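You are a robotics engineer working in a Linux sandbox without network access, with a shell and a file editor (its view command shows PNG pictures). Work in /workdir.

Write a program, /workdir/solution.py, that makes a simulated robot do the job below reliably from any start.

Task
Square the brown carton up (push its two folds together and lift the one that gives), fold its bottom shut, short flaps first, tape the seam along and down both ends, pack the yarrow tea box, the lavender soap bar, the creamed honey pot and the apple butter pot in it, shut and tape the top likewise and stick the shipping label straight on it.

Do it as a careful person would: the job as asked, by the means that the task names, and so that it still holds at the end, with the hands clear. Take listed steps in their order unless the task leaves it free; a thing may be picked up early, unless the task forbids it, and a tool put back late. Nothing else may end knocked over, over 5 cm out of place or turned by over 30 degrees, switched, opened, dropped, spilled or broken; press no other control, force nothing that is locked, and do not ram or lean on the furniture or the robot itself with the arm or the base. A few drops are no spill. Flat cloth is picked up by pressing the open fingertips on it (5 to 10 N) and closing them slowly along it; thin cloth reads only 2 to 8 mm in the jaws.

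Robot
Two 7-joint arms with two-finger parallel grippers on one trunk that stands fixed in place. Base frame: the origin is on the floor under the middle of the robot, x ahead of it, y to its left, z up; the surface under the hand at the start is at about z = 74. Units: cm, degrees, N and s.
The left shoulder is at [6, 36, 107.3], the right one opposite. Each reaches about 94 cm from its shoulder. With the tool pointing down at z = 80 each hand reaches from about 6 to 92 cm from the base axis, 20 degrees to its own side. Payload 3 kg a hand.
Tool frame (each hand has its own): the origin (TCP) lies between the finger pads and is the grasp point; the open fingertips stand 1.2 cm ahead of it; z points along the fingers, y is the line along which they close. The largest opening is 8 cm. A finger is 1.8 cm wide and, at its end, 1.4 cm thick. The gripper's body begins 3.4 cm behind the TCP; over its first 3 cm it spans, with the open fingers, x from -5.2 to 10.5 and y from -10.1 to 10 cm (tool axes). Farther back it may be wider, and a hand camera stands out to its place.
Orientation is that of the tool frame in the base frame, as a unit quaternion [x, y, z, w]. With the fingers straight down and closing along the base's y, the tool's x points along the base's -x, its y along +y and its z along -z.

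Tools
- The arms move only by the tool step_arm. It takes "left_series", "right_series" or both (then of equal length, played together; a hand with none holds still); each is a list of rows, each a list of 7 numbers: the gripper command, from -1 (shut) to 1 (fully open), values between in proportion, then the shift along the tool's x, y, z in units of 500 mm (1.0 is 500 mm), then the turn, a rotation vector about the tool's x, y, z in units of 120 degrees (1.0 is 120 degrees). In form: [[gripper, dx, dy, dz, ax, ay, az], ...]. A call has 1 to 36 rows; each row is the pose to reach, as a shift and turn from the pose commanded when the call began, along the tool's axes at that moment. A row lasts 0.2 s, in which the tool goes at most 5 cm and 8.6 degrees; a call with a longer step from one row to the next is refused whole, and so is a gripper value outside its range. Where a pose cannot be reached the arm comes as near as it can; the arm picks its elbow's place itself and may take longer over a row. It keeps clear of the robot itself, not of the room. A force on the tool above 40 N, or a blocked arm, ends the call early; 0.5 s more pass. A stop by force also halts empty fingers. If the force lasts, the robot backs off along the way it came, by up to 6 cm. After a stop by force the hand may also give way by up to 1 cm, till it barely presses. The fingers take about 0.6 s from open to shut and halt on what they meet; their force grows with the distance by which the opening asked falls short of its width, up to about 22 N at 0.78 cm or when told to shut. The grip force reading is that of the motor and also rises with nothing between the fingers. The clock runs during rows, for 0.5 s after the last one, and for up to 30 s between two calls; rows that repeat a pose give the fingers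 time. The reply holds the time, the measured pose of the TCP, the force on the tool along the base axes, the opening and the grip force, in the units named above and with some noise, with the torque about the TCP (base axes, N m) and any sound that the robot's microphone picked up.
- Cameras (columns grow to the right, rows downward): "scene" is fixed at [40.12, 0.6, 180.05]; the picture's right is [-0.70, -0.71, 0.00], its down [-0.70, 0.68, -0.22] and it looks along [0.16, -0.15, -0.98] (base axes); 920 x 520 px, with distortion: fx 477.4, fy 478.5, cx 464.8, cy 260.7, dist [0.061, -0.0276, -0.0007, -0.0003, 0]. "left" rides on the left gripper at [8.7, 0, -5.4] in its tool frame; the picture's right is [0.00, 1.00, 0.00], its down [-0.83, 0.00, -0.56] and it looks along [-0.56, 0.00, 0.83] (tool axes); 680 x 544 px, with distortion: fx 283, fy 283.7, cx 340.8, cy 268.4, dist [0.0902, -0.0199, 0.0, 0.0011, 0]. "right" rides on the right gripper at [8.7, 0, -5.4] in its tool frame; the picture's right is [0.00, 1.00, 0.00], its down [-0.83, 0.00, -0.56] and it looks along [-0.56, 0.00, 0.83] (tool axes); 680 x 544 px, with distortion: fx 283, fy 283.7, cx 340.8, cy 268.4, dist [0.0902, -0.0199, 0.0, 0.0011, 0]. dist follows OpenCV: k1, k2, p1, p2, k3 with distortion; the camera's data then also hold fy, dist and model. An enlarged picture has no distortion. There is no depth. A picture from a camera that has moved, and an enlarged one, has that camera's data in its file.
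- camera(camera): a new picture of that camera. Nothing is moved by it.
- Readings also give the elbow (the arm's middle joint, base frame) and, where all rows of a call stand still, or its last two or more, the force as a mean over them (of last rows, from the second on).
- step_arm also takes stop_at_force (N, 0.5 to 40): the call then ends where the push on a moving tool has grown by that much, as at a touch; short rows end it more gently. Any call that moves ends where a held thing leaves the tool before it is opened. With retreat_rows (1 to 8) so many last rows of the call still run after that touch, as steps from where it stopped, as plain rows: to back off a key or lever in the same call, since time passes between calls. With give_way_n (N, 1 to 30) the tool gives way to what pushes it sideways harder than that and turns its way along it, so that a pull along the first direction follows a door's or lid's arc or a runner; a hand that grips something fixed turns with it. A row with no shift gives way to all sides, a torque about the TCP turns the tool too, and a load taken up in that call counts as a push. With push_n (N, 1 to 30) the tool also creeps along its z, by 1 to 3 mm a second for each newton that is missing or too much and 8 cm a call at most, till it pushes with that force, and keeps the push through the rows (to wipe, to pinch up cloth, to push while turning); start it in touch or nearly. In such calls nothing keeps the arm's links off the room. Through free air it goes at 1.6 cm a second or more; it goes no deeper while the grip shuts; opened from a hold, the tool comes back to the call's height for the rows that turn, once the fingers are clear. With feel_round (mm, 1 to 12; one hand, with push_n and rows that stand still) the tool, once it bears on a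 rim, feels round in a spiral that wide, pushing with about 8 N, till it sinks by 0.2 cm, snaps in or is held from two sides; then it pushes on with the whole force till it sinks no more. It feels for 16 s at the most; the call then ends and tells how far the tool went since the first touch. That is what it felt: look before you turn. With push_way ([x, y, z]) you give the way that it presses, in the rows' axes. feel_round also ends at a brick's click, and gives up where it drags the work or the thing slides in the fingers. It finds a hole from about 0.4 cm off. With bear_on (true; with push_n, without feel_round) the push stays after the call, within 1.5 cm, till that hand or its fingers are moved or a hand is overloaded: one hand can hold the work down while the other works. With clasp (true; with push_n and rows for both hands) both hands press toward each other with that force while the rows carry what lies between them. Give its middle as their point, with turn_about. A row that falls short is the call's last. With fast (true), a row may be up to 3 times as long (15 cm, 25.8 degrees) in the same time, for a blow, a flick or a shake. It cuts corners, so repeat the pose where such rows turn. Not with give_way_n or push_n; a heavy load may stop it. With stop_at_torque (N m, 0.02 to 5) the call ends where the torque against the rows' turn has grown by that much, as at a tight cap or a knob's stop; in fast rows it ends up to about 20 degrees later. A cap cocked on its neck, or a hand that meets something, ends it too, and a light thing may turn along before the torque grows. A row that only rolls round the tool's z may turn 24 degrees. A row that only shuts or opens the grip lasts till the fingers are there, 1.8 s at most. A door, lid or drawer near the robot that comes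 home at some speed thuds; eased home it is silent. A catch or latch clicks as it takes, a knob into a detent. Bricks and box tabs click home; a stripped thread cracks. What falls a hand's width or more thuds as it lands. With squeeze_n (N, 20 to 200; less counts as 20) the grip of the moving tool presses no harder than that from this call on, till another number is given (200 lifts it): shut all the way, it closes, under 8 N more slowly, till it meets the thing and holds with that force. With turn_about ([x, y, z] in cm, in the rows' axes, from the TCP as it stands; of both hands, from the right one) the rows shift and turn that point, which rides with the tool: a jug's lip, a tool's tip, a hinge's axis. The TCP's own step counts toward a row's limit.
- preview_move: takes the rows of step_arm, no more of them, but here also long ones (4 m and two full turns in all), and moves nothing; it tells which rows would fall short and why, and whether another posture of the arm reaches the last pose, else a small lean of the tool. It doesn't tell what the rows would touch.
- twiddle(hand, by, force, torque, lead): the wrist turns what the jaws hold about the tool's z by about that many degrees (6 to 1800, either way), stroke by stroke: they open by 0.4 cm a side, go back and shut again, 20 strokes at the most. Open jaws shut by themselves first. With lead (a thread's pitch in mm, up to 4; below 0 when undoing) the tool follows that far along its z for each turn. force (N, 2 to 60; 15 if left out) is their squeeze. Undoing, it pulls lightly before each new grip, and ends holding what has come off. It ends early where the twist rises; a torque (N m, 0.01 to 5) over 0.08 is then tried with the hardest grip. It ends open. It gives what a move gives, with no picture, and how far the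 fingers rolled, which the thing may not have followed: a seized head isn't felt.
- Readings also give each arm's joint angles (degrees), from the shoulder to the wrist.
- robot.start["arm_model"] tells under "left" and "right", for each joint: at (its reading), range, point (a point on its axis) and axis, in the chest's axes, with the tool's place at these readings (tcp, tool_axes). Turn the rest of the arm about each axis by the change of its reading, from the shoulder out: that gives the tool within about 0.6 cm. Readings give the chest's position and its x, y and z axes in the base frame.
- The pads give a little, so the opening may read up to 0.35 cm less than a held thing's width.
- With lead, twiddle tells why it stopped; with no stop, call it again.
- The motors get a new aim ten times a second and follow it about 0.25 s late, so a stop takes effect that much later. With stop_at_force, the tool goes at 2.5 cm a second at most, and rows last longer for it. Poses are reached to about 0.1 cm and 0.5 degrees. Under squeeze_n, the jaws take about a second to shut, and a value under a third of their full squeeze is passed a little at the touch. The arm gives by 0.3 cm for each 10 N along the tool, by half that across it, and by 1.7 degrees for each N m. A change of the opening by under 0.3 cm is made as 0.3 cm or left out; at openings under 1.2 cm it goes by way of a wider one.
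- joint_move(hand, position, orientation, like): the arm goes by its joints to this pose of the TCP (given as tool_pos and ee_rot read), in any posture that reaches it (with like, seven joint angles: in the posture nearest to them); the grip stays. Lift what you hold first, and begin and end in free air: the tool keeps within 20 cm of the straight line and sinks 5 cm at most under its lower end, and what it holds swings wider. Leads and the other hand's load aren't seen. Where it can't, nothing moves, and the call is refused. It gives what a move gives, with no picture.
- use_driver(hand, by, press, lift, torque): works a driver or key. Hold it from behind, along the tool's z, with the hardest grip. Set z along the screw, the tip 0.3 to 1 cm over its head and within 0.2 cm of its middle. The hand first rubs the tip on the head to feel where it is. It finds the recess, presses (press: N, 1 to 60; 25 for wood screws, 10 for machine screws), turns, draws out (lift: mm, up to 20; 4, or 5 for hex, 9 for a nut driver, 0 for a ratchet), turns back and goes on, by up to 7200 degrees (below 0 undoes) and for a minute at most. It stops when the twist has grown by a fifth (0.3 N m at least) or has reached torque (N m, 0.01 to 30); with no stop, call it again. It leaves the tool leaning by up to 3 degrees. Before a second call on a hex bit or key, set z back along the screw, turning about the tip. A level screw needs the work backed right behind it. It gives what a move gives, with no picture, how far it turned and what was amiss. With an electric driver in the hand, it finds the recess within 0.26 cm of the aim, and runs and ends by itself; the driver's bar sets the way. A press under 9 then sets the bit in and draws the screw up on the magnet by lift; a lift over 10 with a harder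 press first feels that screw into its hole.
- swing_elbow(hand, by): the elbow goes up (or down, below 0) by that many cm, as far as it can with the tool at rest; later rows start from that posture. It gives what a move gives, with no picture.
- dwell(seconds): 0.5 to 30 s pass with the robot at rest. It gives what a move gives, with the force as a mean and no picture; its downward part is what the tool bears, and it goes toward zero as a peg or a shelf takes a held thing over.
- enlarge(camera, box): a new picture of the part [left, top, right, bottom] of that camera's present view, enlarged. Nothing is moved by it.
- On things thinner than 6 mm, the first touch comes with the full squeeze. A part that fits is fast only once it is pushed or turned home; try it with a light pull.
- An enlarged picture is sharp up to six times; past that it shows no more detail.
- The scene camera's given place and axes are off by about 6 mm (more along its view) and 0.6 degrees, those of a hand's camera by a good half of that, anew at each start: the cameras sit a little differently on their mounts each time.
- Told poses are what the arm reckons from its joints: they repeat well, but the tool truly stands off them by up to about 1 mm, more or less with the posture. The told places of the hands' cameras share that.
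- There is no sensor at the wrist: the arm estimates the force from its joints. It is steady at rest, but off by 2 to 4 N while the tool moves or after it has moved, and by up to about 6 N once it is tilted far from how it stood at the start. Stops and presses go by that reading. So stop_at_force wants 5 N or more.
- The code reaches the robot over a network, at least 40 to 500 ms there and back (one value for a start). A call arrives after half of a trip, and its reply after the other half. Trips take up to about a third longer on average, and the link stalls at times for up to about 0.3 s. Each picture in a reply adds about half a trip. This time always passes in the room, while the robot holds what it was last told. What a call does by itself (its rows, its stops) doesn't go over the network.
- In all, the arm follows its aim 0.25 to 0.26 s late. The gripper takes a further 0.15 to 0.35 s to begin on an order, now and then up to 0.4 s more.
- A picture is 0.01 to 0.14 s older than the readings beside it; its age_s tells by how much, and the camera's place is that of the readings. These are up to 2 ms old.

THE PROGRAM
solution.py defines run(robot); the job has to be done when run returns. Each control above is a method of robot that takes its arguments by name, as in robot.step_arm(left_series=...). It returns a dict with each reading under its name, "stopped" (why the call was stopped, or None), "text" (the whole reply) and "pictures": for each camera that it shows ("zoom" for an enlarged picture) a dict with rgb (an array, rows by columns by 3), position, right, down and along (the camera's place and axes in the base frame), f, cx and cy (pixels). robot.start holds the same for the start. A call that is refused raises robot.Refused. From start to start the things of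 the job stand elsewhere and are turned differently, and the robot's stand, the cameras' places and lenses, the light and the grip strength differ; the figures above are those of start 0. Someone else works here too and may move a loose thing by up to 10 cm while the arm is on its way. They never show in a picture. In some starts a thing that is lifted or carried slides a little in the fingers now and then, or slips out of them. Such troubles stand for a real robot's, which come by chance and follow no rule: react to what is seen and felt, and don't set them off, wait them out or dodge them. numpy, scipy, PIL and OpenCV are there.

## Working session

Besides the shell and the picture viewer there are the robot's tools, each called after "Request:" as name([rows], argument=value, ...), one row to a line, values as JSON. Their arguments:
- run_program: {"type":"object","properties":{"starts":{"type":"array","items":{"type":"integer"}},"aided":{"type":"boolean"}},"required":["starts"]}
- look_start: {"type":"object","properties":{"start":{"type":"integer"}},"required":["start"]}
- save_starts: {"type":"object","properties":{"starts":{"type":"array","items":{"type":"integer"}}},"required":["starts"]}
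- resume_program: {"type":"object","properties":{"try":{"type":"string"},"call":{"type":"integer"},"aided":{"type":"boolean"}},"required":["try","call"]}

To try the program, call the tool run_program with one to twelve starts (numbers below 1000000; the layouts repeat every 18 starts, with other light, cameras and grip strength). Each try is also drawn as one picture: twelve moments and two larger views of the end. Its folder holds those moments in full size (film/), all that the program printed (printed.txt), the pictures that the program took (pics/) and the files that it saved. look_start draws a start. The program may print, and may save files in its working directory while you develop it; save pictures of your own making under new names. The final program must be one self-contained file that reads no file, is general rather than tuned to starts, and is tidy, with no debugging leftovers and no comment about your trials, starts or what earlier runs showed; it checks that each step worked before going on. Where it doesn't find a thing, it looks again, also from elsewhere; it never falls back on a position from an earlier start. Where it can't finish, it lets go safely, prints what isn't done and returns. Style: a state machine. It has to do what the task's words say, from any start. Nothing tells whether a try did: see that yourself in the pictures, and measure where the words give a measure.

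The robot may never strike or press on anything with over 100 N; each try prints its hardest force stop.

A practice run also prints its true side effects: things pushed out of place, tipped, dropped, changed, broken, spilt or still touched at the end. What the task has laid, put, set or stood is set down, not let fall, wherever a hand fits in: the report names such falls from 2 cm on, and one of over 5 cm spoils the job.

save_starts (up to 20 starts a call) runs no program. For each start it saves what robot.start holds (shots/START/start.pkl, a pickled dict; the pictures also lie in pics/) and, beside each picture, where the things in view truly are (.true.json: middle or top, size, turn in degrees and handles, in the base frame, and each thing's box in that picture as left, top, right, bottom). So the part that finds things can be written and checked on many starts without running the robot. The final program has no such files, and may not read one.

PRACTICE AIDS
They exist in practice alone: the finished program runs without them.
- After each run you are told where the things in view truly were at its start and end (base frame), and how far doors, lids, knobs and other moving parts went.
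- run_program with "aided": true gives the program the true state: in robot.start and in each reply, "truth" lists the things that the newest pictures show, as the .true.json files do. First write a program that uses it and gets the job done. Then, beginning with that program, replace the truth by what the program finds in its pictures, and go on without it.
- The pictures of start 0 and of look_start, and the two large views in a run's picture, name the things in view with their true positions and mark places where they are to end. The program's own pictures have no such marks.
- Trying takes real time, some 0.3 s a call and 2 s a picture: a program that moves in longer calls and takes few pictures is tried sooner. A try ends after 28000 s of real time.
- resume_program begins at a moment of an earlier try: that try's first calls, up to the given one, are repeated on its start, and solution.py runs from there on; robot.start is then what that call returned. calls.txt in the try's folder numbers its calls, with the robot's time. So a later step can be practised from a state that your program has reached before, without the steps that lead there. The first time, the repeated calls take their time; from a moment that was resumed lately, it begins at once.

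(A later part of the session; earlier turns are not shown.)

Request:
run_program(starts=[1011,1013,1022,1023,1015,1016,1017,1018,1019,1025,1026,1028], aided=true)

```text
start 1011: the program ran to its end; ended at 375 s after 163 calls; force stops 1, the hardest at 40 N; side effects: none; picture: runs/073_start1011/film.png
truly, at the start (base frame, cm): brown carton middle [56.2, -19.3, 74.2], turned -70.0 degrees; yarrow tea box middle [56.1, -0.1, 75.8], turned 16.0 degrees; brown carton inside top [52.0, -20.9, 82.8], turned -70.0 degrees; lavender soap bar middle [63.9, 24.2, 75.3], turned 140.0 degrees; creamed honey pot middle [46.1, 2.4, 76.0], turned 88.0 degrees; apple butter pot middle [48.6, 22.9, 76.0], turned -52.0 degrees; shipping label middle [70.0, 5.0, 81.5], turned -64.0 degrees; brown carton front bottom flap middle [47.4, -22.6, 74.2], turned to 0.0 degrees (shut 90.0, open 0.0); brown carton left bottom flap middle [46.5, -19.2, 74.9], turned to 0.0 degrees (shut 90.0, open 0.0); brown carton back bottom flap middle [53.3, -38.5, 75.2], turned to 0.0 degrees (shut 90.0, open 0.0); brown carton left wall middle [54.9, -16.0, 74.9], turned to 2.0 degrees (shut 90.0, open 0.0); brown carton back wall middle [62.1, -35.3, 75.2], turned to 178.0 degrees (shut 90.0, open 0.0); brown carton left top flap middle [63.4, -12.9, 74.9], turned to 0.0 degrees (shut 90.0, open 0.0); brown carton front top flap middle [65.0, -16.1, 74.2], turned to 0.0 degrees (shut 90.0, open 0.0); label feeder middle [72.3, 6.1, 77.7], turned -64.0 degrees; brown carton back top flap middle [70.9, -32.0, 75.2], turned to 0.0 degrees (shut 90.0, open 0.0)
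truly, at the end (base frame, cm): brown carton middle [58.0, -18.1, 74.2], turned -90.0 degrees; yarrow tea box middle [56.1, 14.1, 75.8], turned 15.0 degrees; brown carton inside top [53.5, -18.1, 82.8], turned -90.0 degrees; lavender soap bar middle [63.9, 24.2, 75.3], turned 140.0 degrees; creamed honey pot middle [46.1, 2.4, 76.0], turned 88.0 degrees; apple butter pot middle [48.6, 22.9, 76.0], turned -52.0 degrees; shipping label middle [70.0, 5.0, 81.5], turned -64.0 degrees; brown carton back wall middle [57.9, -34.6, 78.7], turned to 166.1 degrees (shut 90.0, open 0.0); brown carton back bottom flap middle [48.6, -34.5, 78.7], turned to 0.0 degrees (shut 90.0, open 0.0); red tape gun middle [60.4, -64.6, 76.9], turned 10.0 degrees; brown carton right wall middle [57.9, -38.4, 76.2], turned to 13.9 degrees (shut 90.0, open 0.0); brown carton right bottom flap middle [48.9, -38.3, 76.2], turned to 0.1 degrees (shut 90.0, open 0.0); brown carton back top flap middle [67.3, -34.6, 78.7], turned to 0.0 degrees (shut 90.0, open 0.0); brown carton right top flap middle [66.9, -38.4, 76.2], turned to 0.0 degrees (shut 90.0, open 0.0); label feeder middle [72.3, 6.1, 77.7], turned -64.0 degrees
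truly, parts that move: brown carton front bottom flap turns from 90 (shut) to 0 (open) degrees: 0 at the start, 0 to 0.1 on the way, 0.1 at the end; brown carton left bottom flap turns from 90 (shut) to 0 (open) degrees: 0 at the start, 0 to 0 on the way, 0 at the end; brown carton back bottom flap turns from 90 (shut) to 0 (open) degrees: 0 at the start, 0 to 0 on the way, 0 at the end; brown carton left wall turns from 90 (shut) to 0 (open) degrees: 2 at the start, 2 to 32 on the way, 13.9 at the end; brown carton back wall turns from 90 (shut) to 0 (open) degrees: 178 at the start, 148 to 178 on the way, 166.1 at the end; brown carton left top flap turns from 90 (shut) to 0 (open) degrees: 0 at the start, 0 to 0 on the way, 0 at the end; brown carton front top flap turns from 90 (shut) to 0 (open) degrees: 0 at the start, 0 to 0.1 on the way, 0.1 at the end; brown carton back top flap turns from 90 (shut) to 0 (open) degrees: 0 at the start, 0 to 0 on the way, 0 at the end
square: the arm stopped: stopped in row 26 (left hand): the force on the tool passed its limit at 40 N (the readings are from after the stop); the commanded pose is now the measured one
square: the label feeder is in the way
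square: the label feeder is in the way
square: the label feeder is in the way
square: the label feeder is in the way
square: the label feeder is in the way
Not done: squaring the carton up
Not done: shutting and taping its bottom
Not done: packing the yarrow tea box
Not done: packing the lavender soap bar
Not done: packing the creamed honey pot
Not done: packing the apple butter pot
Not done: shutting and taping its top
Not done: sticking the label on straight

start 1013: the program did not end by itself; ended at 269 s after 102 calls; force stops 0; side effects: none; picture: runs/073_start1013/film.png
truly, at the start (base frame, cm): brown carton middle [71.5, -13.3, 74.2], turned -92.0 degrees; yarrow tea box middle [65.4, 6.7, 75.8], turned -138.0 degrees; brown carton inside top [67.0, -13.1, 82.8], turned -92.0 degrees; lavender soap bar middle [77.8, 8.4, 75.3], turned 158.0 degrees; creamed honey pot middle [59.5, 16.3, 76.0], turned 4.0 degrees; apple butter pot middle [67.4, 19.2, 76.0], turned -19.0 degrees; shipping label middle [89.0, 8.6, 81.5], turned -98.0 degrees; brown carton back bottom flap middle [61.4, -29.9, 75.2], turned to 0.0 degrees (shut 90.0, open 0.0); brown carton right bottom flap middle [61.7, -33.4, 74.5], turned to -0.0 degrees (shut 90.0, open 0.0); brown carton front bottom flap middle [62.1, -12.9, 74.2], turned to 0.0 degrees (shut 90.0, open 0.0); brown carton left bottom flap middle [62.7, -9.4, 74.9], turned to 0.0 degrees (shut 90.0, open 0.0); brown carton back wall middle [70.8, -30.3, 75.2], turned to 178.0 degrees (shut 90.0, open 0.0); brown carton left wall middle [71.6, -9.8, 74.9], turned to 2.0 degrees (shut 90.0, open 0.0); brown carton back top flap middle [80.2, -30.7, 75.2], turned to 0.0 degrees (shut 90.0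, open 0.0)
truly, at the end (base frame, cm): brown carton middle [62.2, -9.0, 87.6], turned -122.0 degrees; yarrow tea box middle [57.0, 28.3, 75.8], turned -138.0 degrees; brown carton inside top [69.5, -13.7, 92.1], turned -122.0 degrees; lavender soap bar middle [77.8, 8.4, 75.3], turned 158.0 degrees; creamed honey pot middle [59.5, 16.3, 76.0], turned 4.0 degrees; apple butter pot middle [67.4, 19.2, 76.0], turned -19.0 degrees; shipping label middle [89.0, 8.6, 81.5], turned -98.0 degrees; brown carton front bottom flap middle [60.6, -8.0, 96.6], turned to -25.2 degrees (shut 90.0, open 0.0); brown carton right bottom flap middle [63.0, -24.0, 96.6], turned to -0.0 degrees (shut 90.0, open 0.0); brown carton left bottom flap middle [76.0, -3.4, 96.6], turned to -0.0 degrees (shut 90.0, open 0.0); red tape gun middle [75.4, -64.6, 76.9], turned 10.0 degrees; brown carton right wall middle [63.0, -24.0, 87.6], turned to 89.4 degrees (shut 90.0, open 0.0); brown carton left wall middle [76.0, -3.4, 87.6], turned to 89.4 degrees (shut 90.0, open 0.0); brown carton back bottom flap middle [77.8, -19.1, 96.9], turned to -16.3 degrees (shut 90.0, open 0.0)
truly, parts that move: brown carton back bottom flap turns from 90 (shut) to 0 (open) degrees: 0 at the start, -21.1 to 0 on the way, -16.3 at the end; brown carton right bottom flap turns from 90 (shut) to 0 (open) degrees: -0 at the start, -0 to -0 on the way, -0 at the end; brown carton front bottom flap turns from 90 (shut) to 0 (open) degrees: 0 at the start, -25.2 to 0.1 on the way, -25.2 at the end; brown carton left bottom flap turns from 90 (shut) to 0 (open) degrees: 0 at the start, 0 to 0 on the way, -0 at the end; brown carton back wall turns from 90 (shut) to 0 (open) degrees: 178 at the start, 45 to 178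 on the way, 90.6 at the end; brown carton left wall turns from 90 (shut) to 0 (open) degrees: 2 at the start, 2 to 135 on the way, 89.4 at the end; brown carton back top flap turns from 90 (shut) to 0 (open) degrees: 0 at the start, -0.5 to 0.3 on the way, 0.3 at the end; brown carton right wall turns from 90 (shut) to 0 (open) degrees: 2 at the start, 2 to 135 on the way, 89.4 at the end
spread: the right arm does not reach
spread: the right arm does not reach

start 1022: the program ran to its end; ended at 878 s after 324 calls; force stops 7, the hardest at 40 N; side effects: none; picture: runs/073_start1022/film.png
truly, at the start (base frame, cm): brown carton middle [66.5, -24.7, 74.2], turned -113.0 degrees; yarrow tea box middle [66.2, -2.2, 75.8], turned 39.0 degrees; brown carton inside top [62.4, -23.0, 82.8], turned -113.0 degrees; lavender soap bar middle [78.9, -4.4, 75.3], turned 75.0 degrees; creamed honey pot middle [56.4, 10.9, 76.0], turned -156.0 degrees; apple butter pot middle [53.2, 0.8, 76.0], turned 40.0 degrees; shipping label middle [75.8, 11.6, 81.5], turned -83.0 degrees; label feeder middle [78.4, 11.9, 77.7], turned -83.0 degrees; brown carton back wall middle [59.9, -40.4, 75.2], turned to 178.0 degrees (shut 90.0, open 0.0); brown carton back bottom flap middle [51.3, -36.7, 75.2], turned to 0.0 degrees (shut 90.0, open 0.0); brown carton back top flap middle [68.6, -44.0, 75.2], turned to 0.0 degrees (shut 90.0, open 0.0); brown carton front bottom flap middle [57.8, -21.1, 74.2], turned to 0.0 degrees (shut 90.0, open 0.0); brown carton left wall middle [67.8, -21.4, 74.9], turned to 2.0 degrees (shut 90.0, open 0.0); brown carton left bottom flap middle [59.5, -18.0, 74.9], turned to 0.0 degrees (shut 90.0, open 0.0); brown carton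 front top flap middle [75.1, -28.3, 74.2], turned to 0.0 degrees (shut 90.0, open 0.0); brown carton left top flap middle [76.1, -24.9, 74.9], turned to 0.0 degrees (shut 90.0, open 0.0)
truly, at the end (base frame, cm): brown carton middle [59.0, -22.1, 74.2], turned -90.0 degrees; yarrow tea box middle [62.9, 24.1, 75.8], turned 39.0 degrees; brown carton inside top [54.5, -22.1, 82.8], turned -90.0 degrees; lavender soap bar middle [65.0, 2.4, 75.3], turned 77.0 degrees; creamed honey pot middle [56.4, 10.9, 76.0], turned -156.0 degrees; apple butter pot middle [46.8, 15.9, 76.0], turned 40.0 degrees; shipping label middle [75.8, 11.6, 81.5], turned -83.0 degrees; brown carton back bottom flap middle [49.7, -38.5, 79.0], turned to 0.4 degrees (shut 90.0, open 0.0); brown carton back wall middle [59.0, -38.5, 79.0], turned to 164.9 degrees (shut 90.0, open 0.0); brown carton right bottom flap middle [50.1, -42.4, 76.4], turned to -0.0 degrees (shut 90.0, open 0.0); brown carton right wall middle [59.1, -42.4, 76.4], turned to 15.1 degrees (shut 90.0, open 0.0); brown carton back top flap middle [68.4, -38.5, 79.0], turned to 0.0 degrees (shut 90.0, open 0.0); brown carton right top flap middle [68.0, -42.4, 76.4], turned to 0.0 degrees (shut 90.0, open 0.0); red tape gun middle [65.4, -69.6, 76.9], turned 10.0 degrees; label feeder middle [78.4, 11.9, 77.7], turned -83.0 degrees
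truly, parts that move: brown carton back wall turns from 90 (shut) to 0 (open) degrees: 178 at the start, 123.8 to 178 on the way, 164.9 at the end; brown carton back bottom flap turns from 90 (shut) to 0 (open) degrees: 0 at the start, 0 to 0.4 on the way, 0.4 at the end; brown carton back top flap turns from 90 (shut) to 0 (open) degrees: 0 at the start, 0 to 0 on the way, 0 at the end; brown carton front bottom flap turns from 90 (shut) to 0 (open) degrees: 0 at the start, 0 to 0.1 on the way, 0.1 at the end; brown carton left wall turns from 90 (shut) to 0 (open) degrees: 2 at the start, 2 to 56.2 on the way, 15.1 at the end; brown carton left bottom flap turns from 90 (shut) to 0 (open) degrees: 0 at the start, 0 to 0.3 on the way, 0.3 at the end; brown carton front top flap turns from 90 (shut) to 0 (open) degrees: 0 at the start, 0 to 0.1 on the way, 0.1 at the end; brown carton left top flap turns from 90 (shut) to 0 (open) degrees: 0 at the start, 0 to 0 on the way, 0 at the end
make_room: a thing has slipped out of the fingers
make_room: the yarrow tea box is in the way
open_up: the arm stopped: stopped in row 12 (left hand): the force on the tool passed its limit at 40 N (the readings are from after the stop); the commanded pose is now the measured one
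square: the arm stopped: stopped in row 32 (left hand): the force on the tool passed its limit at 40 N (the readings are from after the stop); the commanded pose is now the measured one
square: the arm stopped: stopped in row 27 (left hand): the force on the tool passed its limit at 40 N (the readings are from after the stop); the commanded pose is now the measured one
square: the arm stopped: stopped in row 27 (left hand): the force on the tool passed its limit at 40 N (the readings are from after the stop); the commanded pose is now the measured one
square: the arm stopped: stopped in row 22 (left hand): the force on the tool passed its limit at 40 N (the readings are from after the stop); the commanded pose is now the measured one
square: the arm stopped: stopped in row 29 (left hand): the force on the tool passed its limit at 40 N (the readings are from after the stop); the commanded pose is now the measured one
square: the arm stopped: stopped in row 22 (left hand): the force on the tool passed its limit at 40 N (the readings are from after the stop); the commanded pose is now the measured one
Not done: squaring the carton up
Not done: shutting and taping its bottom
Not done: packing the yarrow tea box
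Not done: packing the lavender soap bar
Not done: packing the creamed honey pot
Not done: packing the apple butter pot
Not done: shutting and taping its top
Not done: sticking the label on straight

start 1023: the program ran to its end; ended at 1240 s after 466 calls; force stops 0; side effects: none; picture: runs/073_start1023/film.png
truly, at the start (base frame, cm): brown carton middle [64.6, -17.6, 74.2], turned -88.0 degrees; yarrow tea box middle [78.6, -0.3, 75.8], turned 59.0 degrees; brown carton inside top [60.2, -17.7, 82.8], turned -88.0 degrees; lavender soap bar middle [89.5, -5.1, 75.3], turned 96.0 degrees; creamed honey pot middle [68.7, 6.1, 76.0], turned 107.0 degrees; apple butter pot middle [63.6, 22.1, 76.0], turned -81.0 degrees; shipping label middle [84.3, 13.4, 81.5], turned -76.0 degrees; brown carton back bottom flap middle [55.8, -34.8, 75.2], turned to 0.0 degrees (shut 90.0, open 0.0); brown carton front bottom flap middle [55.2, -17.9, 74.2], turned to 0.0 degrees (shut 90.0, open 0.0); brown carton back wall middle [65.2, -34.5, 75.2], turned to 178.0 degrees (shut 90.0, open 0.0); brown carton left bottom flap middle [55.5, -14.3, 74.9], turned to 0.0 degrees (shut 90.0, open 0.0); label feeder middle [86.9, 14.0, 77.7], turned -76.0 degrees; brown carton left wall middle [64.5, -14.0, 74.9], turned to 2.0 degrees (shut 90.0, open 0.0); brown carton back top flap middle [74.5, -34.2, 75.2], turned to 0.0 degrees (shut 90.0, open 0.0); brown carton front top flap middle [74.0, -17.3, 74.2], turned to 0.0 degrees (shut 90.0, open 0.0); brown carton left top flap middle [73.5, -13.8, 74.9], turned to 0.0 degrees (shut 90.0, open 0.0)
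truly, at the end (base frame, cm): brown carton middle [58.8, -4.8, 79.2], turned 21.0 degrees; shipping label middle [61.1, -8.8, 84.5], turned -69.0 degrees; brown carton front top flap middle [60.3, -8.9, 84.3], turned to 90.2 degrees (shut 90.0, open 0.0); brown carton right top flap middle [69.3, -10.2, 83.9], turned to 90.0 degrees (shut 90.0, open 0.0)
truly, parts that move: brown carton back bottom flap turns from 90 (shut) to 0 (open) degrees: 0 at the start, -120.3 to 90.3 on the way, 90 at the end; brown carton front bottom flap turns from 90 (shut) to 0 (open) degrees: 0 at the start, -119.5 to 90.3 on the way, 90 at the end; brown carton back wall turns from 90 (shut) to 0 (open) degrees: 178 at the start, 45 to 178 on the way, 90.5 at the end; brown carton left bottom flap turns from 90 (shut) to 0 (open) degrees: 0 at the start, 0 to 149.1 on the way, 89.7 at the end; brown carton left wall turns from 90 (shut) to 0 (open) degrees: 2 at the start, 2 to 135 on the way, 89.5 at the end; brown carton back top flap turns from 90 (shut) to 0 (open) degrees: 0 at the start, -119.4 to 90.3 on the way, 90.1 at the end; brown carton front top flap turns from 90 (shut) to 0 (open) degrees: 0 at the start, -121.9 to 90.3 on the way, 90.2 at the end; brown carton left top flap turns from 90 (shut) to 0 (open) degrees: 0 at the start, 0 to 148.1 on the way, 90 at the end
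make_room: the creamed honey pot is in the way
make_room: the creamed honey pot is in the way
make_room: the carton is in the way
pack: the apple butter pot is in the way

start 1015: the program ran to its end; ended at 1039 s after 392 calls; force stops 1, the hardest at 40 N; side effects: none; picture: runs/073_start1015/film.png
truly, at the start (base frame, cm): brown carton middle [61.9, -14.5, 74.2], turned -79.0 degrees; yarrow tea box middle [61.1, 4.5, 75.8], turned -18.0 degrees; brown carton inside top [57.5, -15.4, 82.8], turned -79.0 degrees; lavender soap bar middle [54.3, 19.5, 75.3], turned -151.0 degrees; creamed honey pot middle [50.4, 9.7, 76.0], turned 20.0 degrees; apple butter pot middle [72.5, 7.0, 76.0], turned -38.0 degrees; shipping label middle [82.2, 20.4, 81.5], turned -97.0 degrees; brown carton back wall middle [65.2, -31.2, 75.2], turned to 178.0 degrees (shut 90.0, open 0.0); brown carton back bottom flap middle [56.0, -33.0, 75.2], turned to 0.0 degrees (shut 90.0, open 0.0); brown carton back top flap middle [74.4, -29.3, 75.2], turned to 0.0 degrees (shut 90.0, open 0.0); brown carton front bottom flap middle [52.7, -16.3, 74.2], turned to 0.0 degrees (shut 90.0, open 0.0); brown carton left wall middle [61.2, -11.0, 74.9], turned to 2.0 degrees (shut 90.0, open 0.0); brown carton left bottom flap middle [52.4, -12.8, 74.9], turned to 0.0 degrees (shut 90.0, open 0.0); brown carton front top flap middle [71.1, -12.7, 74.2], turned to 0.0 degrees (shut 90.0, open 0.0); brown carton left top flap middle [70.0, -9.3, 74.9], turned to 0.0 degrees (shut 90.0, open 0.0); label feeder middle [84.8, 20.1, 77.7], turned -97.0 degrees
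truly, at the end (base frame, cm): brown carton middle [53.5, -15.4, 79.2], turned 21.0 degrees; shipping label middle [55.6, -19.3, 84.5], turned -69.0 degrees; brown carton back top flap middle [58.5, -27.5, 84.3], turned to 90.1 degrees (shut 90.0, open 0.0); brown carton left top flap middle [49.4, -26.2, 83.8], turned to 91.2 degrees (shut 90.0, open 0.0); red tape gun middle [65.3, -59.7, 76.9], turned 10.0 degrees; brown carton back wall middle [60.1, -31.5, 79.2], turned to 91.3 degrees (shut 90.0, open 0.0); brown carton left wall middle [45.4, -27.8, 79.2], turned to 88.7 degrees (shut 90.0, open 0.0); brown carton front top flap middle [55.0, -19.4, 84.3], turned to 90.3 degrees (shut 90.0, open 0.0); brown carton right top flap middle [64.1, -20.7, 83.9], turned to 90.3 degrees (shut 90.0, open 0.0)
truly, parts that move: brown carton back wall turns from 90 (shut) to 0 (open) degrees: 178 at the start, 45 to 178 on the way, 91.3 at the end; brown carton back bottom flap turns from 90 (shut) to 0 (open) degrees: 0 at the start, -121.9 to 90.3 on the way, 90 at the end; brown carton back top flap turns from 90 (shut) to 0 (open) degrees: 0 at the start, -124.5 to 90.3 on the way, 90.1 at the end; brown carton front bottom flap turns from 90 (shut) to 0 (open) degrees: 0 at the start, -120.4 to 90.3 on the way, 90 at the end; brown carton left wall turns from 90 (shut) to 0 (open) degrees: 2 at the start, 2 to 135 on the way, 88.7 at the end; brown carton left bottom flap turns from 90 (shut) to 0 (open) degrees: 0 at the start, 0 to 145.3 on the way, 89.7 at the end; brown carton front top flap turns from 90 (shut) to 0 (open) degrees: 0 at the start, -116.4 to 90.3 on the way, 90.3 at the end; brown carton left top flap turns from 90 (shut) to 0 (open) degrees: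 0 at the start, -1.4 to 151 on the way, 91.2 at the end
square: the arm stopped: stopped in row 25 (left hand): the force on the tool passed its limit at 40 N (the readings are from after the stop); the commanded pose is now the measured one

start 1016: the program ran to its end; ended at 1551 s after 569 calls; force stops 5, the hardest at 40 N; side effects: none; picture: runs/073_start1016/film.png
truly, at the start (base frame, cm): brown carton middle [56.8, -24.2, 74.2], turned -90.0 degrees; yarrow tea box middle [56.6, -6.0, 75.8], turned 133.0 degrees; brown carton inside top [52.4, -24.2, 82.8], turned -90.0 degrees; lavender soap bar middle [57.3, 4.5, 75.3], turned 158.0 degrees; creamed honey pot middle [40.0, 3.2, 76.0], turned 143.0 degrees; apple butter pot middle [58.0, 20.8, 76.0], turned -142.0 degrees; shipping label middle [73.0, 8.0, 81.5], turned -90.0 degrees; label feeder middle [75.6, 8.0, 77.7], turned -90.0 degrees; brown carton left wall middle [56.8, -20.7, 74.9], turned to 2.0 degrees (shut 90.0, open 0.0); brown carton back wall middle [56.9, -41.2, 75.2], turned to 178.0 degrees (shut 90.0, open 0.0); brown carton front bottom flap middle [47.4, -24.2, 74.2], turned to 0.0 degrees (shut 90.0, open 0.0); brown carton left bottom flap middle [47.8, -20.7, 74.9], turned to 0.0 degrees (shut 90.0, open 0.0); brown carton back bottom flap middle [47.5, -41.2, 75.2], turned to 0.0 degrees (shut 90.0, open 0.0); brown carton left top flap middle [65.8, -20.7, 74.9], turned to 0.0 degrees (shut 90.0, open 0.0); brown carton front top flap middle [66.2, -24.2, 74.2], turned to 0.0 degrees (shut 90.0, open 0.0); brown carton back top flap middle [66.2, -41.2, 75.2], turned to 0.0 degrees (shut 90.0, open 0.0)
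truly, at the end (base frame, cm): brown carton middle [48.6, -19.9, 79.2], turned 21.0 degrees; shipping label middle [50.5, -23.9, 84.5], turned -68.0 degrees; brown carton back top flap middle [53.5, -32.0, 84.3], turned to 89.9 degrees (shut 90.0, open 0.0); brown carton left top flap middle [44.5, -30.8, 83.8], turned to 91.3 degrees (shut 90.0, open 0.0); brown carton back wall middle [55.1, -36.0, 79.2], turned to 90.6 degrees (shut 90.0, open 0.0); brown carton right top flap middle [59.2, -25.1, 83.9], turned to 90.4 degrees (shut 90.0, open 0.0); brown carton front top flap middle [50.2, -23.9, 84.3], turned to 90.3 degrees (shut 90.0, open 0.0); red tape gun middle [60.3, -69.4, 76.9], turned 10.0 degrees; brown carton left wall middle [40.5, -32.4, 79.2], turned to 89.4 degrees (shut 90.0, open 0.0); label feeder middle [75.6, 8.0, 77.7], turned -90.0 degrees
truly, parts that move: brown carton left wall turns from 90 (shut) to 0 (open) degrees: 2 at the start, 2 to 135 on the way, 89.4 at the end; brown carton back wall turns from 90 (shut) to 0 (open) degrees: 178 at the start, 45 to 178 on the way, 90.6 at the end; brown carton front bottom flap turns from 90 (shut) to 0 (open) degrees: 0 at the start, -121.5 to 90.4 on the way, 90 at the end; brown carton left bottom flap turns from 90 (shut) to 0 (open) degrees: 0 at the start, 0 to 150.3 on the way, 89.7 at the end; brown carton back bottom flap turns from 90 (shut) to 0 (open) degrees: 0 at the start, -120.7 to 90.3 on the way, 90 at the end; brown carton left top flap turns from 90 (shut) to 0 (open) degrees: 0 at the start, 0 to 151 on the way, 91.3 at the end; brown carton front top flap turns from 90 (shut) to 0 (open) degrees: 0 at the start, -118.4 to 90.4 on the way, 90.3 at the end; brown carton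 back top flap turns from 90 (shut) to 0 (open) degrees: 0 at the start, -127.8 to 90.3 on the way, 89.9 at the end
open_up: the arm stopped: stopped in row 11 (left hand): the force on the tool passed its limit at 40 N (the readings are from after the stop); the commanded pose is now the measured one
square: the arm stopped: stopped in row 22 (left hand): the force on the tool passed its limit at 40 N (the readings are from after the stop); the commanded pose is now the measured one
square: the arm stopped: stopped in row 28 (left hand): the force on the tool passed its limit at 40 N (the readings are from after the stop); the commanded pose is now the measured one
square: the arm stopped: stopped in row 26 (left hand): the force on the tool passed its limit at 40 N (the readings are from after the stop); the commanded pose is now the measured one
square: the arm stopped: stopped in row 29 (left hand): the force on the tool passed its limit at 40 N (the readings are from after the stop); the commanded pose is now the measured one
tape: a thing has slipped out of the fingers
tape: a thing has slipped out of the fingers

start 1017: the program ran to its end; ended at 961 s after 369 calls; force stops 0; side effects: none; picture: runs/073_start1017/film.png
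truly, at the start (base frame, cm): brown carton middle [64.8, -23.2, 74.2], turned -110.0 degrees; yarrow tea box middle [56.3, 25.2, 75.8], turned 164.0 degrees; brown carton inside top [60.7, -21.6, 82.8], turned -110.0 degrees; lavender soap bar middle [50.9, 3.1, 75.3], turned 53.0 degrees; creamed honey pot middle [61.9, 9.6, 76.0], turned -7.0 degrees; apple butter pot middle [67.7, 19.1, 76.0], turned -129.0 degrees; shipping label middle [78.2, 6.3, 81.5], turned -92.0 degrees; brown carton front bottom flap middle [56.0, -19.9, 74.2], turned to 0.0 degrees (shut 90.0, open 0.0); brown carton left bottom flap middle [57.6, -16.8, 74.9], turned to 0.0 degrees (shut 90.0, open 0.0); brown carton left wall middle [66.1, -19.9, 74.9], turned to 2.0 degrees (shut 90.0, open 0.0); brown carton back bottom flap middle [50.1, -35.8, 75.2], turned to 0.0 degrees (shut 90.0, open 0.0); brown carton back wall middle [58.9, -39.1, 75.2], turned to 178.0 degrees (shut 90.0, open 0.0); brown carton left top flap middle [74.5, -23.1, 74.9], turned to 0.0 degrees (shut 90.0, open 0.0); brown carton front top flap middle [73.6, -26.5, 74.2], turned to 0.0 degrees (shut 90.0, open 0.0); brown carton back top flap middle [67.7, -42.4, 75.2], turned to 0.0 degrees (shut 90.0, open 0.0); label feeder middle [80.8, 6.2, 77.7], turned -92.0 degrees
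truly, at the end (base frame, cm): brown carton middle [53.4, -15.4, 79.2], turned 21.0 degrees; shipping label middle [55.4, -19.5, 84.5], turned -69.0 degrees; brown carton back top flap middle [58.3, -27.5, 84.3], turned to 90.1 degrees (shut 90.0, open 0.0); brown carton left top flap middle [49.2, -26.2, 83.9], turned to 90.6 degrees (shut 90.0, open 0.0); brown carton back wall middle [59.8, -31.5, 79.2], turned to 91.0 degrees (shut 90.0, open 0.0); red tape gun middle [65.3, -64.6, 76.9], turned 10.0 degrees; brown carton left wall middle [45.2, -27.8, 79.2], turned to 89.0 degrees (shut 90.0, open 0.0); brown carton front top flap middle [54.9, -19.4, 84.3], turned to 90.3 degrees (shut 90.0, open 0.0); brown carton right top flap middle [64.0, -20.7, 83.9], turned to 90.1 degrees (shut 90.0, open 0.0)
truly, parts that move: brown carton front bottom flap turns from 90 (shut) to 0 (open) degrees: 0 at the start, -119.8 to 90.3 on the way, 90 at the end; brown carton left bottom flap turns from 90 (shut) to 0 (open) degrees: 0 at the start, 0 to 148.8 on the way, 89.7 at the end; brown carton left wall turns from 90 (shut) to 0 (open) degrees: 2 at the start, 2 to 135 on the way, 89 at the end; brown carton back bottom flap turns from 90 (shut) to 0 (open) degrees: 0 at the start, -121.5 to 90.3 on the way, 90 at the end; brown carton back wall turns from 90 (shut) to 0 (open) degrees: 178 at the start, 45 to 178 on the way, 91 at the end; brown carton left top flap turns from 90 (shut) to 0 (open) degrees: 0 at the start, 0 to 150.1 on the way, 90.6 at the end; brown carton front top flap turns from 90 (shut) to 0 (open) degrees: 0 at the start, -117.6 to 90.3 on the way, 90.3 at the end; brown carton back top flap turns from 90 (shut) to 0 (open) degrees: 0 at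 the start, -126.7 to 90.3 on the way, 90.1 at the end

start 1018: the program ran to its end; ended at 607 s after 204 calls; force stops 6, the hardest at 40 N; side effects: none; picture: runs/073_start1018/film.png
truly, at the start (base frame, cm): brown carton middle [51.9, -9.3, 74.2], turned -76.0 degrees; yarrow tea box middle [66.7, 28.5, 75.8], turned 173.0 degrees; brown carton inside top [47.5, -10.5, 82.8], turned -76.0 degrees; lavender soap bar middle [58.1, 17.7, 75.3], turned -165.0 degrees; creamed honey pot middle [44.5, 11.7, 76.0], turned -168.0 degrees; apple butter pot middle [46.5, 28.1, 76.0], turned 136.0 degrees; shipping label middle [77.3, 21.2, 81.5], turned -92.0 degrees; brown carton back top flap middle [65.2, -23.5, 75.2], turned to 0.0 degrees (shut 90.0, open 0.0); brown carton back wall middle [56.1, -25.8, 75.2], turned to 178.0 degrees (shut 90.0, open 0.0); brown carton right top flap middle [65.7, -27.0, 74.5], turned to -0.0 degrees (shut 90.0, open 0.0); brown carton right wall middle [57.0, -29.2, 74.5], turned to 2.0 degrees (shut 90.0, open 0.0); brown carton front top flap middle [60.9, -7.0, 74.2], turned to 0.0 degrees (shut 90.0, open 0.0); brown carton left top flap middle [59.7, -3.7, 74.9], turned to 0.0 degrees (shut 90.0, open 0.0); brown carton back bottom flap middle [47.0, -28.1, 75.2], turned to 0.0 degrees (shut 90.0, open 0.0); brown carton left wall middle [51.0, -5.9, 74.9], turned to 2.0 degrees (shut 90.0, open 0.0); brown carton right bottom flap middle [48.3, -31.4, 74.5], turned to -0.0 degrees (shut 90.0, open 0.0)
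truly, at the end (base frame, cm): brown carton middle [54.6, -7.9, 74.2], turned -91.0 degrees; yarrow tea box middle [66.7, 28.5, 75.8], turned 173.0 degrees; brown carton inside top [50.2, -7.8, 82.8], turned -91.0 degrees; lavender soap bar middle [58.1, 17.7, 75.3], turned -165.0 degrees; creamed honey pot middle [41.8, 16.3, 76.0], turned -168.0 degrees; apple butter pot middle [46.5, 28.1, 76.0], turned 136.0 degrees; shipping label middle [77.3, 21.2, 81.5], turned -92.0 degrees; red tape gun middle [60.4, -54.6, 76.9], turned 10.0 degrees; brown carton left wall middle [54.7, -4.0, 76.6], turned to 14.1 degrees (shut 90.0, open 0.0); brown carton right wall middle [54.4, -28.2, 76.3], turned to 14.1 degrees (shut 90.0, open 0.0); label feeder middle [79.9, 21.2, 77.7], turned -92.0 degrees; brown carton back wall middle [54.4, -24.3, 78.7], turned to 165.9 degrees (shut 90.0, open 0.0); brown carton left bottom flap middle [45.7, -3.9, 76.6], turned to 0.0 degrees (shut 90.0, open 0.0); brown carton right bottom flap middle [45.4, -28.0, 76.3], turned to 0.0 degrees (shut 90.0, open 0.0); brown carton right top flap middle [63.4, -28.3, 76.3], turned to 0.0 degrees (shut 90.0, open 0.0); brown carton left top flap middle [63.7, -4.2, 76.6], turned to 0.0 degrees (shut 90.0, open 0.0)
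truly, parts that move: brown carton back top flap turns from 90 (shut) to 0 (open) degrees: 0 at the start, 0 to 0 on the way, 0 at the end; brown carton back wall turns from 90 (shut) to 0 (open) degrees: 178 at the start, 128.8 to 178 on the way, 165.9 at the end; brown carton right top flap turns from 90 (shut) to 0 (open) degrees: -0 at the start, -0 to -0 on the way, 0 at the end; brown carton right wall turns from 90 (shut) to 0 (open) degrees: 2 at the start, 2 to 51.2 on the way, 14.1 at the end; brown carton front top flap turns from 90 (shut) to 0 (open) degrees: 0 at the start, 0 to 0.1 on the way, 0.1 at the end; brown carton left top flap turns from 90 (shut) to 0 (open) degrees: 0 at the start, 0 to 0 on the way, 0 at the end; brown carton back bottom flap turns from 90 (shut) to 0 (open) degrees: 0 at the start, 0 to 0 on the way, 0 at the end; brown carton left wall turns from 90 (shut) to 0 (open) degrees: 2 at the start, 2 to 51.2 on the way, 14.1 at the end
square: the arm stopped: stopped in row 28 (left hand): the force on the tool passed its limit at 40 N (the readings are from after the stop); the commanded pose is now the measured one
square: the arm stopped: stopped in row 27 (left hand): the force on the tool passed its limit at 40 N (the readings are from after the stop); the commanded pose is now the measured one
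square: the arm stopped: stopped in row 20 (left hand): the force on the tool passed its limit at 40 N (the readings are from after the stop); the commanded pose is now the measured one
square: the arm stopped: stopped in row 26 (left hand): the force on the tool passed its limit at 40 N (the readings are from after the stop); the commanded pose is now the measured one
square: the arm stopped: stopped in row 27 (left hand): the force on the tool passed its limit at 40 N (the readings are from after the stop); the commanded pose is now the measured one
square: the arm stopped: stopped in row 30 (left hand): the force on the tool passed its limit at 40 N (the readings are from after the stop); the commanded pose is now the measured one
Not done: squaring the carton up
Not done: shutting and taping its bottom
Not done: packing the yarrow tea box
Not done: packing the lavender soap bar
Not done: packing the creamed honey pot
Not done: packing the apple butter pot
Not done: shutting and taping its top
Not done: sticking the label on straight

start 1019: the program ran to its end; ended at 597 s after 192 calls; force stops 6, the hardest at 40 N; side effects: none; picture: runs/073_start1019/film.png
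truly, at the start (base frame, cm): brown carton middle [58.7, -9.7, 74.2], turned -85.0 degrees; yarrow tea box middle [61.8, 33.3, 75.8], turned 178.0 degrees; brown carton inside top [54.3, -10.1, 82.8], turned -85.0 degrees; lavender soap bar middle [71.1, 12.4, 75.3], turned 124.0 degrees; creamed honey pot middle [52.0, 14.6, 76.0], turned 72.0 degrees; apple butter pot middle [50.4, 30.9, 76.0], turned 98.0 degrees; shipping label middle [85.3, 16.8, 81.5], turned -74.0 degrees; brown carton back wall middle [60.1, -26.7, 75.2], turned to 178.0 degrees (shut 90.0, open 0.0); brown carton back bottom flap middle [50.7, -27.4, 75.2], turned to 0.0 degrees (shut 90.0, open 0.0); brown carton back top flap middle [69.4, -25.9, 75.2], turned to 0.0 degrees (shut 90.0, open 0.0); brown carton front bottom flap middle [49.4, -10.5, 74.2], turned to 0.0 degrees (shut 90.0, open 0.0); brown carton left wall middle [58.4, -6.2, 74.9], turned to 2.0 degrees (shut 90.0, open 0.0); brown carton left bottom flap middle [49.5, -7.0, 74.9], turned to 0.0 degrees (shut 90.0, open 0.0); brown carton front top flap middle [68.1, -9.0, 74.2], turned to 0.0 degrees (shut 90.0, open 0.0); brown carton left top flap middle [67.4, -5.5, 74.9], turned to 0.0 degrees (shut 90.0, open 0.0); carton leaflet middle [92.3, -14.6, 87.3], turned -84.0 degrees
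truly, at the end (base frame, cm): brown carton middle [58.3, -7.8, 74.2], turned -89.0 degrees; yarrow tea box middle [61.8, 33.3, 75.8], turned 178.0 degrees; brown carton inside top [53.8, -7.9, 82.8], turned -89.0 degrees; lavender soap bar middle [67.2, 12.8, 75.3], turned 124.0 degrees; creamed honey pot middle [52.0, 14.6, 76.0], turned 72.0 degrees; apple butter pot middle [50.4, 30.9, 76.0], turned 98.0 degrees; shipping label middle [85.3, 16.8, 81.5], turned -74.0 degrees; red tape gun middle [65.4, -54.6, 76.9], turned 10.0 degrees; brown carton left wall middle [58.2, -4.0, 76.6], turned to 13.6 degrees (shut 90.0, open 0.0); brown carton left bottom flap middle [49.2, -4.2, 76.6], turned to 0.0 degrees (shut 90.0, open 0.0); brown carton right bottom flap middle [49.7, -28.3, 76.2], turned to 0.1 degrees (shut 90.0, open 0.0); brown carton right wall middle [58.7, -28.1, 76.2], turned to 13.6 degrees (shut 90.0, open 0.0); brown carton back bottom flap middle [49.3, -24.5, 78.6], turned to 0.0 degrees (shut 90.0, open 0.0); brown carton back wall middle [58.7, -24.3, 78.6], turned to 166.4 degrees (shut 90.0, open 0.0)
truly, parts that move: brown carton back wall turns from 90 (shut) to 0 (open) degrees: 178 at the start, 128.7 to 178 on the way, 166.4 at the end; brown carton back bottom flap turns from 90 (shut) to 0 (open) degrees: 0 at the start, 0 to 0 on the way, 0 at the end; brown carton back top flap turns from 90 (shut) to 0 (open) degrees: 0 at the start, 0 to 0 on the way, 0 at the end; brown carton front bottom flap turns from 90 (shut) to 0 (open) degrees: 0 at the start, 0 to 0.1 on the way, 0.1 at the end; brown carton left wall turns from 90 (shut) to 0 (open) degrees: 2 at the start, 2 to 51.3 on the way, 13.6 at the end; brown carton left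 bottom flap turns from 90 (shut) to 0 (open) degrees: 0 at the start, 0 to 0 on the way, 0 at the end; brown carton front top flap turns from 90 (shut) to 0 (open) degrees: 0 at the start, 0 to 0.3 on the way, 0.3 at the end; brown carton left top flap turns from 90 (shut) to 0 (open) degrees: 0 at the start, 0 to 0 on the way, 0 at the end
square: the arm stopped: stopped in row 25 (left hand): the force on the tool passed its limit at 40 N (the readings are from after the stop); the commanded pose is now the measured one
square: the arm stopped: stopped in row 23 (left hand): the force on the tool passed its limit at 40 N (the readings are from after the stop); the commanded pose is now the measured one
square: the arm stopped: stopped in row 26 (left hand): the force on the tool passed its limit at 40 N (the readings are from after the stop); the commanded pose is now the measured one
square: the arm stopped: stopped in row 27 (left hand): the force on the tool passed its limit at 40 N (the readings are from after the stop); the commanded pose is now the measured one
square: the arm stopped: stopped in row 30 (left hand): the force on the tool passed its limit at 40 N (the readings are from after the stop); the commanded pose is now the measured one
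square: the arm stopped: stopped in row 28 (left hand): the force on the tool passed its limit at 40 N (the readings are from after the stop); the commanded pose is now the measured one
Not done: squaring the carton up
Not done: shutting and taping its bottom
Not done: packing the yarrow tea box
Not done: packing the lavender soap bar
Not done: packing the creamed honey pot
Not done: packing the apple butter pot
Not done: shutting and taping its top
Not done: sticking the label on straight

start 1025: the program ran to its end; ended at 475 s after 178 calls; force stops 5, the hardest at 40 N; side effects: none; picture: runs/073_start1025/film.png
truly, at the start (base frame, cm): brown carton middle [55.4, -20.5, 74.2], turned -72.0 degrees; yarrow tea box middle [54.6, 3.3, 75.8], turned 146.0 degrees; brown carton inside top [51.2, -21.9, 82.8], turned -72.0 degrees; lavender soap bar middle [52.6, 15.3, 75.3], turned 149.0 degrees; creamed honey pot middle [37.8, 7.0, 76.0], turned -73.0 degrees; apple butter pot middle [52.6, 24.6, 76.0], turned -83.0 degrees; shipping label middle [73.6, 12.8, 81.5], turned -121.0 degrees; brown carton left bottom flap middle [45.8, -19.9, 74.9], turned to 0.0 degrees (shut 90.0, open 0.0); brown carton front bottom flap middle [46.5, -23.4, 74.2], turned to 0.0 degrees (shut 90.0, open 0.0); brown carton left wall middle [54.4, -17.2, 74.9], turned to 2.0 degrees (shut 90.0, open 0.0); brown carton left top flap middle [62.9, -14.4, 74.9], turned to 0.0 degrees (shut 90.0, open 0.0); brown carton front top flap middle [64.4, -17.6, 74.2], turned to 0.0 degrees (shut 90.0, open 0.0); label feeder middle [75.8, 11.4, 77.7], turned -121.0 degrees; brown carton back bottom flap middle [51.7, -39.5, 75.2], turned to 0.0 degrees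 (shut 90.0, open 0.0); brown carton back wall middle [60.6, -36.7, 75.2], turned to 178.0 degrees (shut 90.0, open 0.0); brown carton right bottom flap middle [53.1, -42.8, 74.5], turned to -0.0 degrees (shut 90.0, open 0.0)
truly, at the end (base frame, cm): yarrow tea box middle [38.9, 20.0, 75.8], turned 145.0 degrees; brown carton inside top [45.6, -19.8, 82.8], turned -92.0 degrees; lavender soap bar middle [52.6, 15.3, 75.3], turned 149.0 degrees; creamed honey pot middle [37.8, 7.0, 76.0], turned -73.0 degrees; apple butter pot middle [52.6, 24.6, 76.0], turned -83.0 degrees; shipping label middle [73.6, 12.8, 81.5], turned -121.0 degrees; brown carton back top flap middle [58.9, -36.8, 78.4], turned to 0.0 degrees (shut 90.0, open 0.0); brown carton back wall middle [49.5, -36.5, 78.4], turned to 166.9 degrees (shut 90.0, open 0.0); red tape gun middle [55.4, -64.6, 76.9], turned 10.0 degrees; brown carton right top flap middle [58.4, -40.5, 76.1], turned to -0.0 degrees (shut 90.0, open 0.0); brown carton right wall middle [49.4, -40.3, 76.1], turned to 13.1 degrees (shut 90.0, open 0.0); brown carton back bottom flap middle [40.1, -36.2, 78.4], turned to 0.0 degrees (shut 90.0, open 0.0); brown carton right bottom flap middle [40.4, -40.0, 76.1], turned to 0.0 degrees (shut 90.0, open 0.0); label feeder middle [75.8, 11.4, 77.7], turned -121.0 degrees
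truly, parts that move: brown carton left bottom flap turns from 90 (shut) to 0 (open) degrees: 0 at the start, 0 to 0 on the way, 0 at the end; brown carton front bottom flap turns from 90 (shut) to 0 (open) degrees: 0 at the start, 0 to 0.1 on the way, 0.1 at the end; brown carton left wall turns from 90 (shut) to 0 (open) degrees: 2 at the start, 2 to 37.8 on the way, 13.1 at the end; brown carton left top flap turns from 90 (shut) to 0 (open) degrees: 0 at the start, 0 to 0 on the way, 0 at the end; brown carton front top flap turns from 90 (shut) to 0 (open) degrees: 0 at the start, 0 to 0.2 on the way, 0.2 at the end; brown carton back bottom flap turns from 90 (shut) to 0 (open) degrees: 0 at the start, 0 to 0 on the way, 0 at the end; brown carton back wall turns from 90 (shut) to 0 (open) degrees: 178 at the start, 142.2 to 178 on the way, 166.9 at the end; brown carton right bottom flap turns from 90 (shut) to 0 (open) degrees: -0 at the start, -0 to -0 on the way, 0 at the end
square: the arm stopped: stopped in row 24 (left hand): the force on the tool passed its limit at 40 N (the readings are from after the stop); the commanded pose is now the measured one
square: the arm stopped: stopped in row 27 (left hand): the force on the tool passed its limit at 40 N (the readings are from after the stop); the commanded pose is now the measured one
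square: the arm stopped: stopped in row 27 (left hand): the force on the tool passed its limit at 40 N (the readings are from after the stop); the commanded pose is now the measured one
square: the arm stopped: stopped in row 12 (left hand): the force on the tool passed its limit at 40 N (the readings are from after the stop); the commanded pose is now the measured one
square: the arm stopped: stopped in row 27 (left hand): the force on the tool passed its limit at 40 N (the readings are from after the stop); the commanded pose is now the measured one
square: the yarrow tea box is in the way
Not done: squaring the carton up
Not done: shutting and taping its bottom
Not done: packing the yarrow tea box
Not done: packing the lavender soap bar
Not done: packing the creamed honey pot
Not done: packing the apple butter pot
Not done: shutting and taping its top
Not done: sticking the label on straight

start 1026: the program ran to its end; ended at 1271 s after 474 calls; force stops 3, the hardest at 40 N; side effects: none; picture: runs/073_start1026/film.png
truly, at the start (base frame, cm): brown carton middle [56.9, -22.1, 74.2], turned -96.0 degrees; yarrow tea box middle [64.2, -1.1, 75.8], turned -124.0 degrees; brown carton inside top [52.4, -21.6, 82.8], turned -96.0 degrees; lavender soap bar middle [62.2, 12.0, 75.3], turned -72.0 degrees; creamed honey pot middle [52.8, 21.2, 76.0], turned 30.0 degrees; apple butter pot middle [45.0, -3.5, 76.0], turned 113.0 degrees; shipping label middle [77.0, 5.0, 81.5], turned -57.0 degrees; brown carton back bottom flap middle [45.7, -38.0, 75.2], turned to 0.0 degrees (shut 90.0, open 0.0); brown carton front bottom flap middle [47.5, -21.1, 74.2], turned to 0.0 degrees (shut 90.0, open 0.0); brown carton left bottom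 flap middle [48.3, -17.6, 74.9], turned to 0.0 degrees (shut 90.0, open 0.0); brown carton back wall middle [55.0, -39.0, 75.2], turned to 178.0 degrees (shut 90.0, open 0.0); brown carton left wall middle [57.3, -18.6, 74.9], turned to 2.0 degrees (shut 90.0, open 0.0); brown carton back top flap middle [64.3, -40.0, 75.2], turned to 0.0 degrees (shut 90.0, open 0.0); brown carton front top flap middle [66.2, -23.2, 74.2], turned to 0.0 degrees (shut 90.0, open 0.0); brown carton left top flap middle [66.2, -19.6, 74.9], turned to 0.0 degrees (shut 90.0, open 0.0); label feeder middle [79.2, 6.4, 77.7], turned -57.0 degrees
truly, at the end (base frame, cm): brown carton middle [52.0, -16.0, 79.2], turned 22.0 degrees; shipping label middle [54.8, -19.5, 84.5], turned -68.0 degrees; brown carton back top flap middle [57.1, -28.0, 84.3], turned to 90.2 degrees (shut 90.0, open 0.0); brown carton left top flap middle [48.0, -26.8, 83.8], turned to 91.8 degrees (shut 90.0, open 0.0); brown carton back wall middle [58.7, -32.0, 79.2], turned to 91.0 degrees (shut 90.0, open 0.0); red tape gun middle [60.7, -67.1, 76.9], turned 24.0 degrees; brown carton left wall middle [44.1, -28.5, 79.2], turned to 89.0 degrees (shut 90.0, open 0.0); brown carton front top flap middle [53.6, -20.0, 84.3], turned to 90.3 degrees (shut 90.0, open 0.0); brown carton right top flap middle [62.7, -21.1, 83.9], turned to 90.5 degrees (shut 90.0, open 0.0)
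truly, parts that move: brown carton back bottom flap turns from 90 (shut) to 0 (open) degrees: 0 at the start, -120.8 to 90.3 on the way, 90 at the end; brown carton front bottom flap turns from 90 (shut) to 0 (open) degrees: 0 at the start, -118.8 to 90.3 on the way, 90 at the end; brown carton left bottom flap turns from 90 (shut) to 0 (open) degrees: 0 at the start, 0 to 146.6 on the way, 89.7 at the end; brown carton back wall turns from 90 (shut) to 0 (open) degrees: 178 at the start, 45 to 178 on the way, 91 at the end; brown carton left wall turns from 90 (shut) to 0 (open) degrees: 2 at the start, 2 to 135 on the way, 89 at the end; brown carton back top flap turns from 90 (shut) to 0 (open) degrees: 0 at the start, -126 to 90.3 on the way, 90.2 at the end; brown carton front top flap turns from 90 (shut) to 0 (open) degrees: 0 at the start, -118.4 to 90.4 on the way, 90.3 at the end; brown carton left top flap turns from 90 (shut) to 0 (open) degrees: 0 at the start, 0 to 151.9 on the way, 91.8 at the end
square: the arm stopped: stopped in row 29 (left hand): the force on the tool passed its limit at 40 N (the readings are from after the stop); the commanded pose is now the measured one
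square: the arm stopped: stopped in row 28 (left hand): the force on the tool passed its limit at 40 N (the readings are from after the stop); the commanded pose is now the measured one
square: the arm stopped: stopped in row 25 (left hand): the force on the tool passed its limit at 40 N (the readings are from after the stop); the commanded pose is now the measured one
pack: the fingers missed their hold
tape: a thing has slipped out of the fingers

start 1028: the program ran to its end; ended at 642 s after 214 calls; force stops 6, the hardest at 40 N; side effects: none; picture: runs/073_start1028/film.png
truly, at the start (base frame, cm): brown carton middle [55.7, -20.6, 74.2], turned -87.0 degrees; yarrow tea box middle [55.1, 5.5, 75.8], turned 154.0 degrees; brown carton inside top [51.3, -20.8, 82.8], turned -87.0 degrees; lavender soap bar middle [75.3, -8.5, 75.3], turned -45.0 degrees; creamed honey pot middle [45.3, 19.0, 76.0], turned 99.0 degrees; apple butter pot middle [54.7, 24.6, 76.0], turned 169.0 degrees; shipping label middle [74.2, 11.6, 81.5], turned -92.0 degrees; brown carton back wall middle [56.7, -37.6, 75.2], turned to 178.0 degrees (shut 90.0, open 0.0); brown carton back top flap middle [66.0, -37.0, 75.2], turned to 0.0 degrees (shut 90.0, open 0.0); brown carton back bottom flap middle [47.3, -38.1, 75.2], turned to 0.0 degrees (shut 90.0, open 0.0); brown carton front top flap middle [65.1, -20.1, 74.2], turned to 0.0 degrees (shut 90.0, open 0.0); brown carton left wall middle [55.5, -17.1, 74.9], turned to 2.0 degrees (shut 90.0, open 0.0); brown carton front bottom flap middle [46.3, -21.1, 74.2], turned to 0.0 degrees (shut 90.0, open 0.0); brown carton left top flap middle [64.5, -16.6, 74.9], turned to 0.0 degrees (shut 90.0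, open 0.0); label feeder middle [76.8, 11.5, 77.7], turned -92.0 degrees; brown carton left bottom flap middle [46.5, -17.6, 74.9], turned to 0.0 degrees (shut 90.0, open 0.0)
truly, at the end (base frame, cm): brown carton middle [56.0, -18.5, 74.2], turned -88.0 degrees; yarrow tea box middle [55.5, 12.1, 75.8], turned 154.0 degrees; brown carton inside top [51.6, -18.6, 82.8], turned -88.0 degrees; lavender soap bar middle [71.9, -4.1, 75.3], turned -45.0 degrees; creamed honey pot middle [45.3, 19.0, 76.0], turned 99.0 degrees; apple butter pot middle [54.7, 24.6, 76.0], turned 169.0 degrees; shipping label middle [74.2, 11.6, 81.5], turned -92.0 degrees; brown carton back wall middle [56.7, -34.9, 78.7], turned to 165.9 degrees (shut 90.0, open 0.0); brown carton back bottom flap middle [47.3, -35.3, 78.7], turned to 0.0 degrees (shut 90.0, open 0.0); brown carton right wall middle [56.8, -38.8, 76.2], turned to 14.1 degrees (shut 90.0, open 0.0); brown carton right bottom flap middle [47.8, -39.1, 76.2], turned to -0.0 degrees (shut 90.0, open 0.0); brown carton back top flap middle [66.0, -34.6, 78.7], turned to 0.0 degrees (shut 90.0, open 0.0); red tape gun middle [60.4, -69.6, 76.9], turned 10.0 degrees; brown carton right top flap middle [65.8, -38.4, 76.2], turned to -0.0 degrees (shut 90.0, open 0.0); label feeder middle [76.8, 11.5, 77.7], turned -92.0 degrees
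truly, parts that move: brown carton back wall turns from 90 (shut) to 0 (open) degrees: 178 at the start, 134 to 178 on the way, 165.9 at the end; brown carton back top flap turns from 90 (shut) to 0 (open) degrees: 0 at the start, 0 to 0 on the way, 0 at the end; brown carton back bottom flap turns from 90 (shut) to 0 (open) degrees: 0 at the start, 0 to 0 on the way, 0 at the end; brown carton front top flap turns from 90 (shut) to 0 (open) degrees: 0 at the start, 0 to 0.1 on the way, 0.1 at the end; brown carton left wall turns from 90 (shut) to 0 (open) degrees: 2 at the start, 2 to 45.9 on the way, 14.1 at the end; brown carton front bottom flap turns from 90 (shut) to 0 (open) degrees: 0 at the start, 0 to 0.1 on the way, 0.1 at the end; brown carton left top flap turns from 90 (shut) to 0 (open) degrees: 0 at the start, 0 to 0 on the way, 0 at the end; brown carton left bottom flap turns from 90 (shut) to 0 (open) degrees: 0 at the start, 0 to 0 on the way, 0 at the end
square: the arm stopped: stopped in row 26 (left hand): the force on the tool passed its limit at 40 N (the readings are from after the stop); the commanded pose is now the measured one
square: the arm stopped: stopped in row 26 (left hand): the force on the tool passed its limit at 40 N (the readings are from after the stop); the commanded pose is now the measured one
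square: the arm stopped: stopped in row 29 (left hand): the force on the tool passed its limit at 40 N (the readings are from after the stop); the commanded pose is now the measured one
square: the arm stopped: stopped in row 27 (left hand): the force on the tool passed its limit at 40 N (the readings are from after the stop); the commanded pose is now the measured one
square: the arm stopped: stopped in row 26 (left hand): the force on the tool passed its limit at 40 N (the readings are from after the stop); the commanded pose is now the measured one
square: the arm stopped: stopped in row 29 (left hand): the force on the tool passed its limit at 40 N (the readings are from after the stop); the commanded pose is now the measured one
Not done: squaring the carton up
Not done: shutting and taping its bottom
Not done: packing the yarrow tea box
Not done: packing the lavender soap bar
Not done: packing the creamed honey pot
Not done: packing the apple butter pot
Not done: shutting and taping its top
Not done: sticking the label on straight
```

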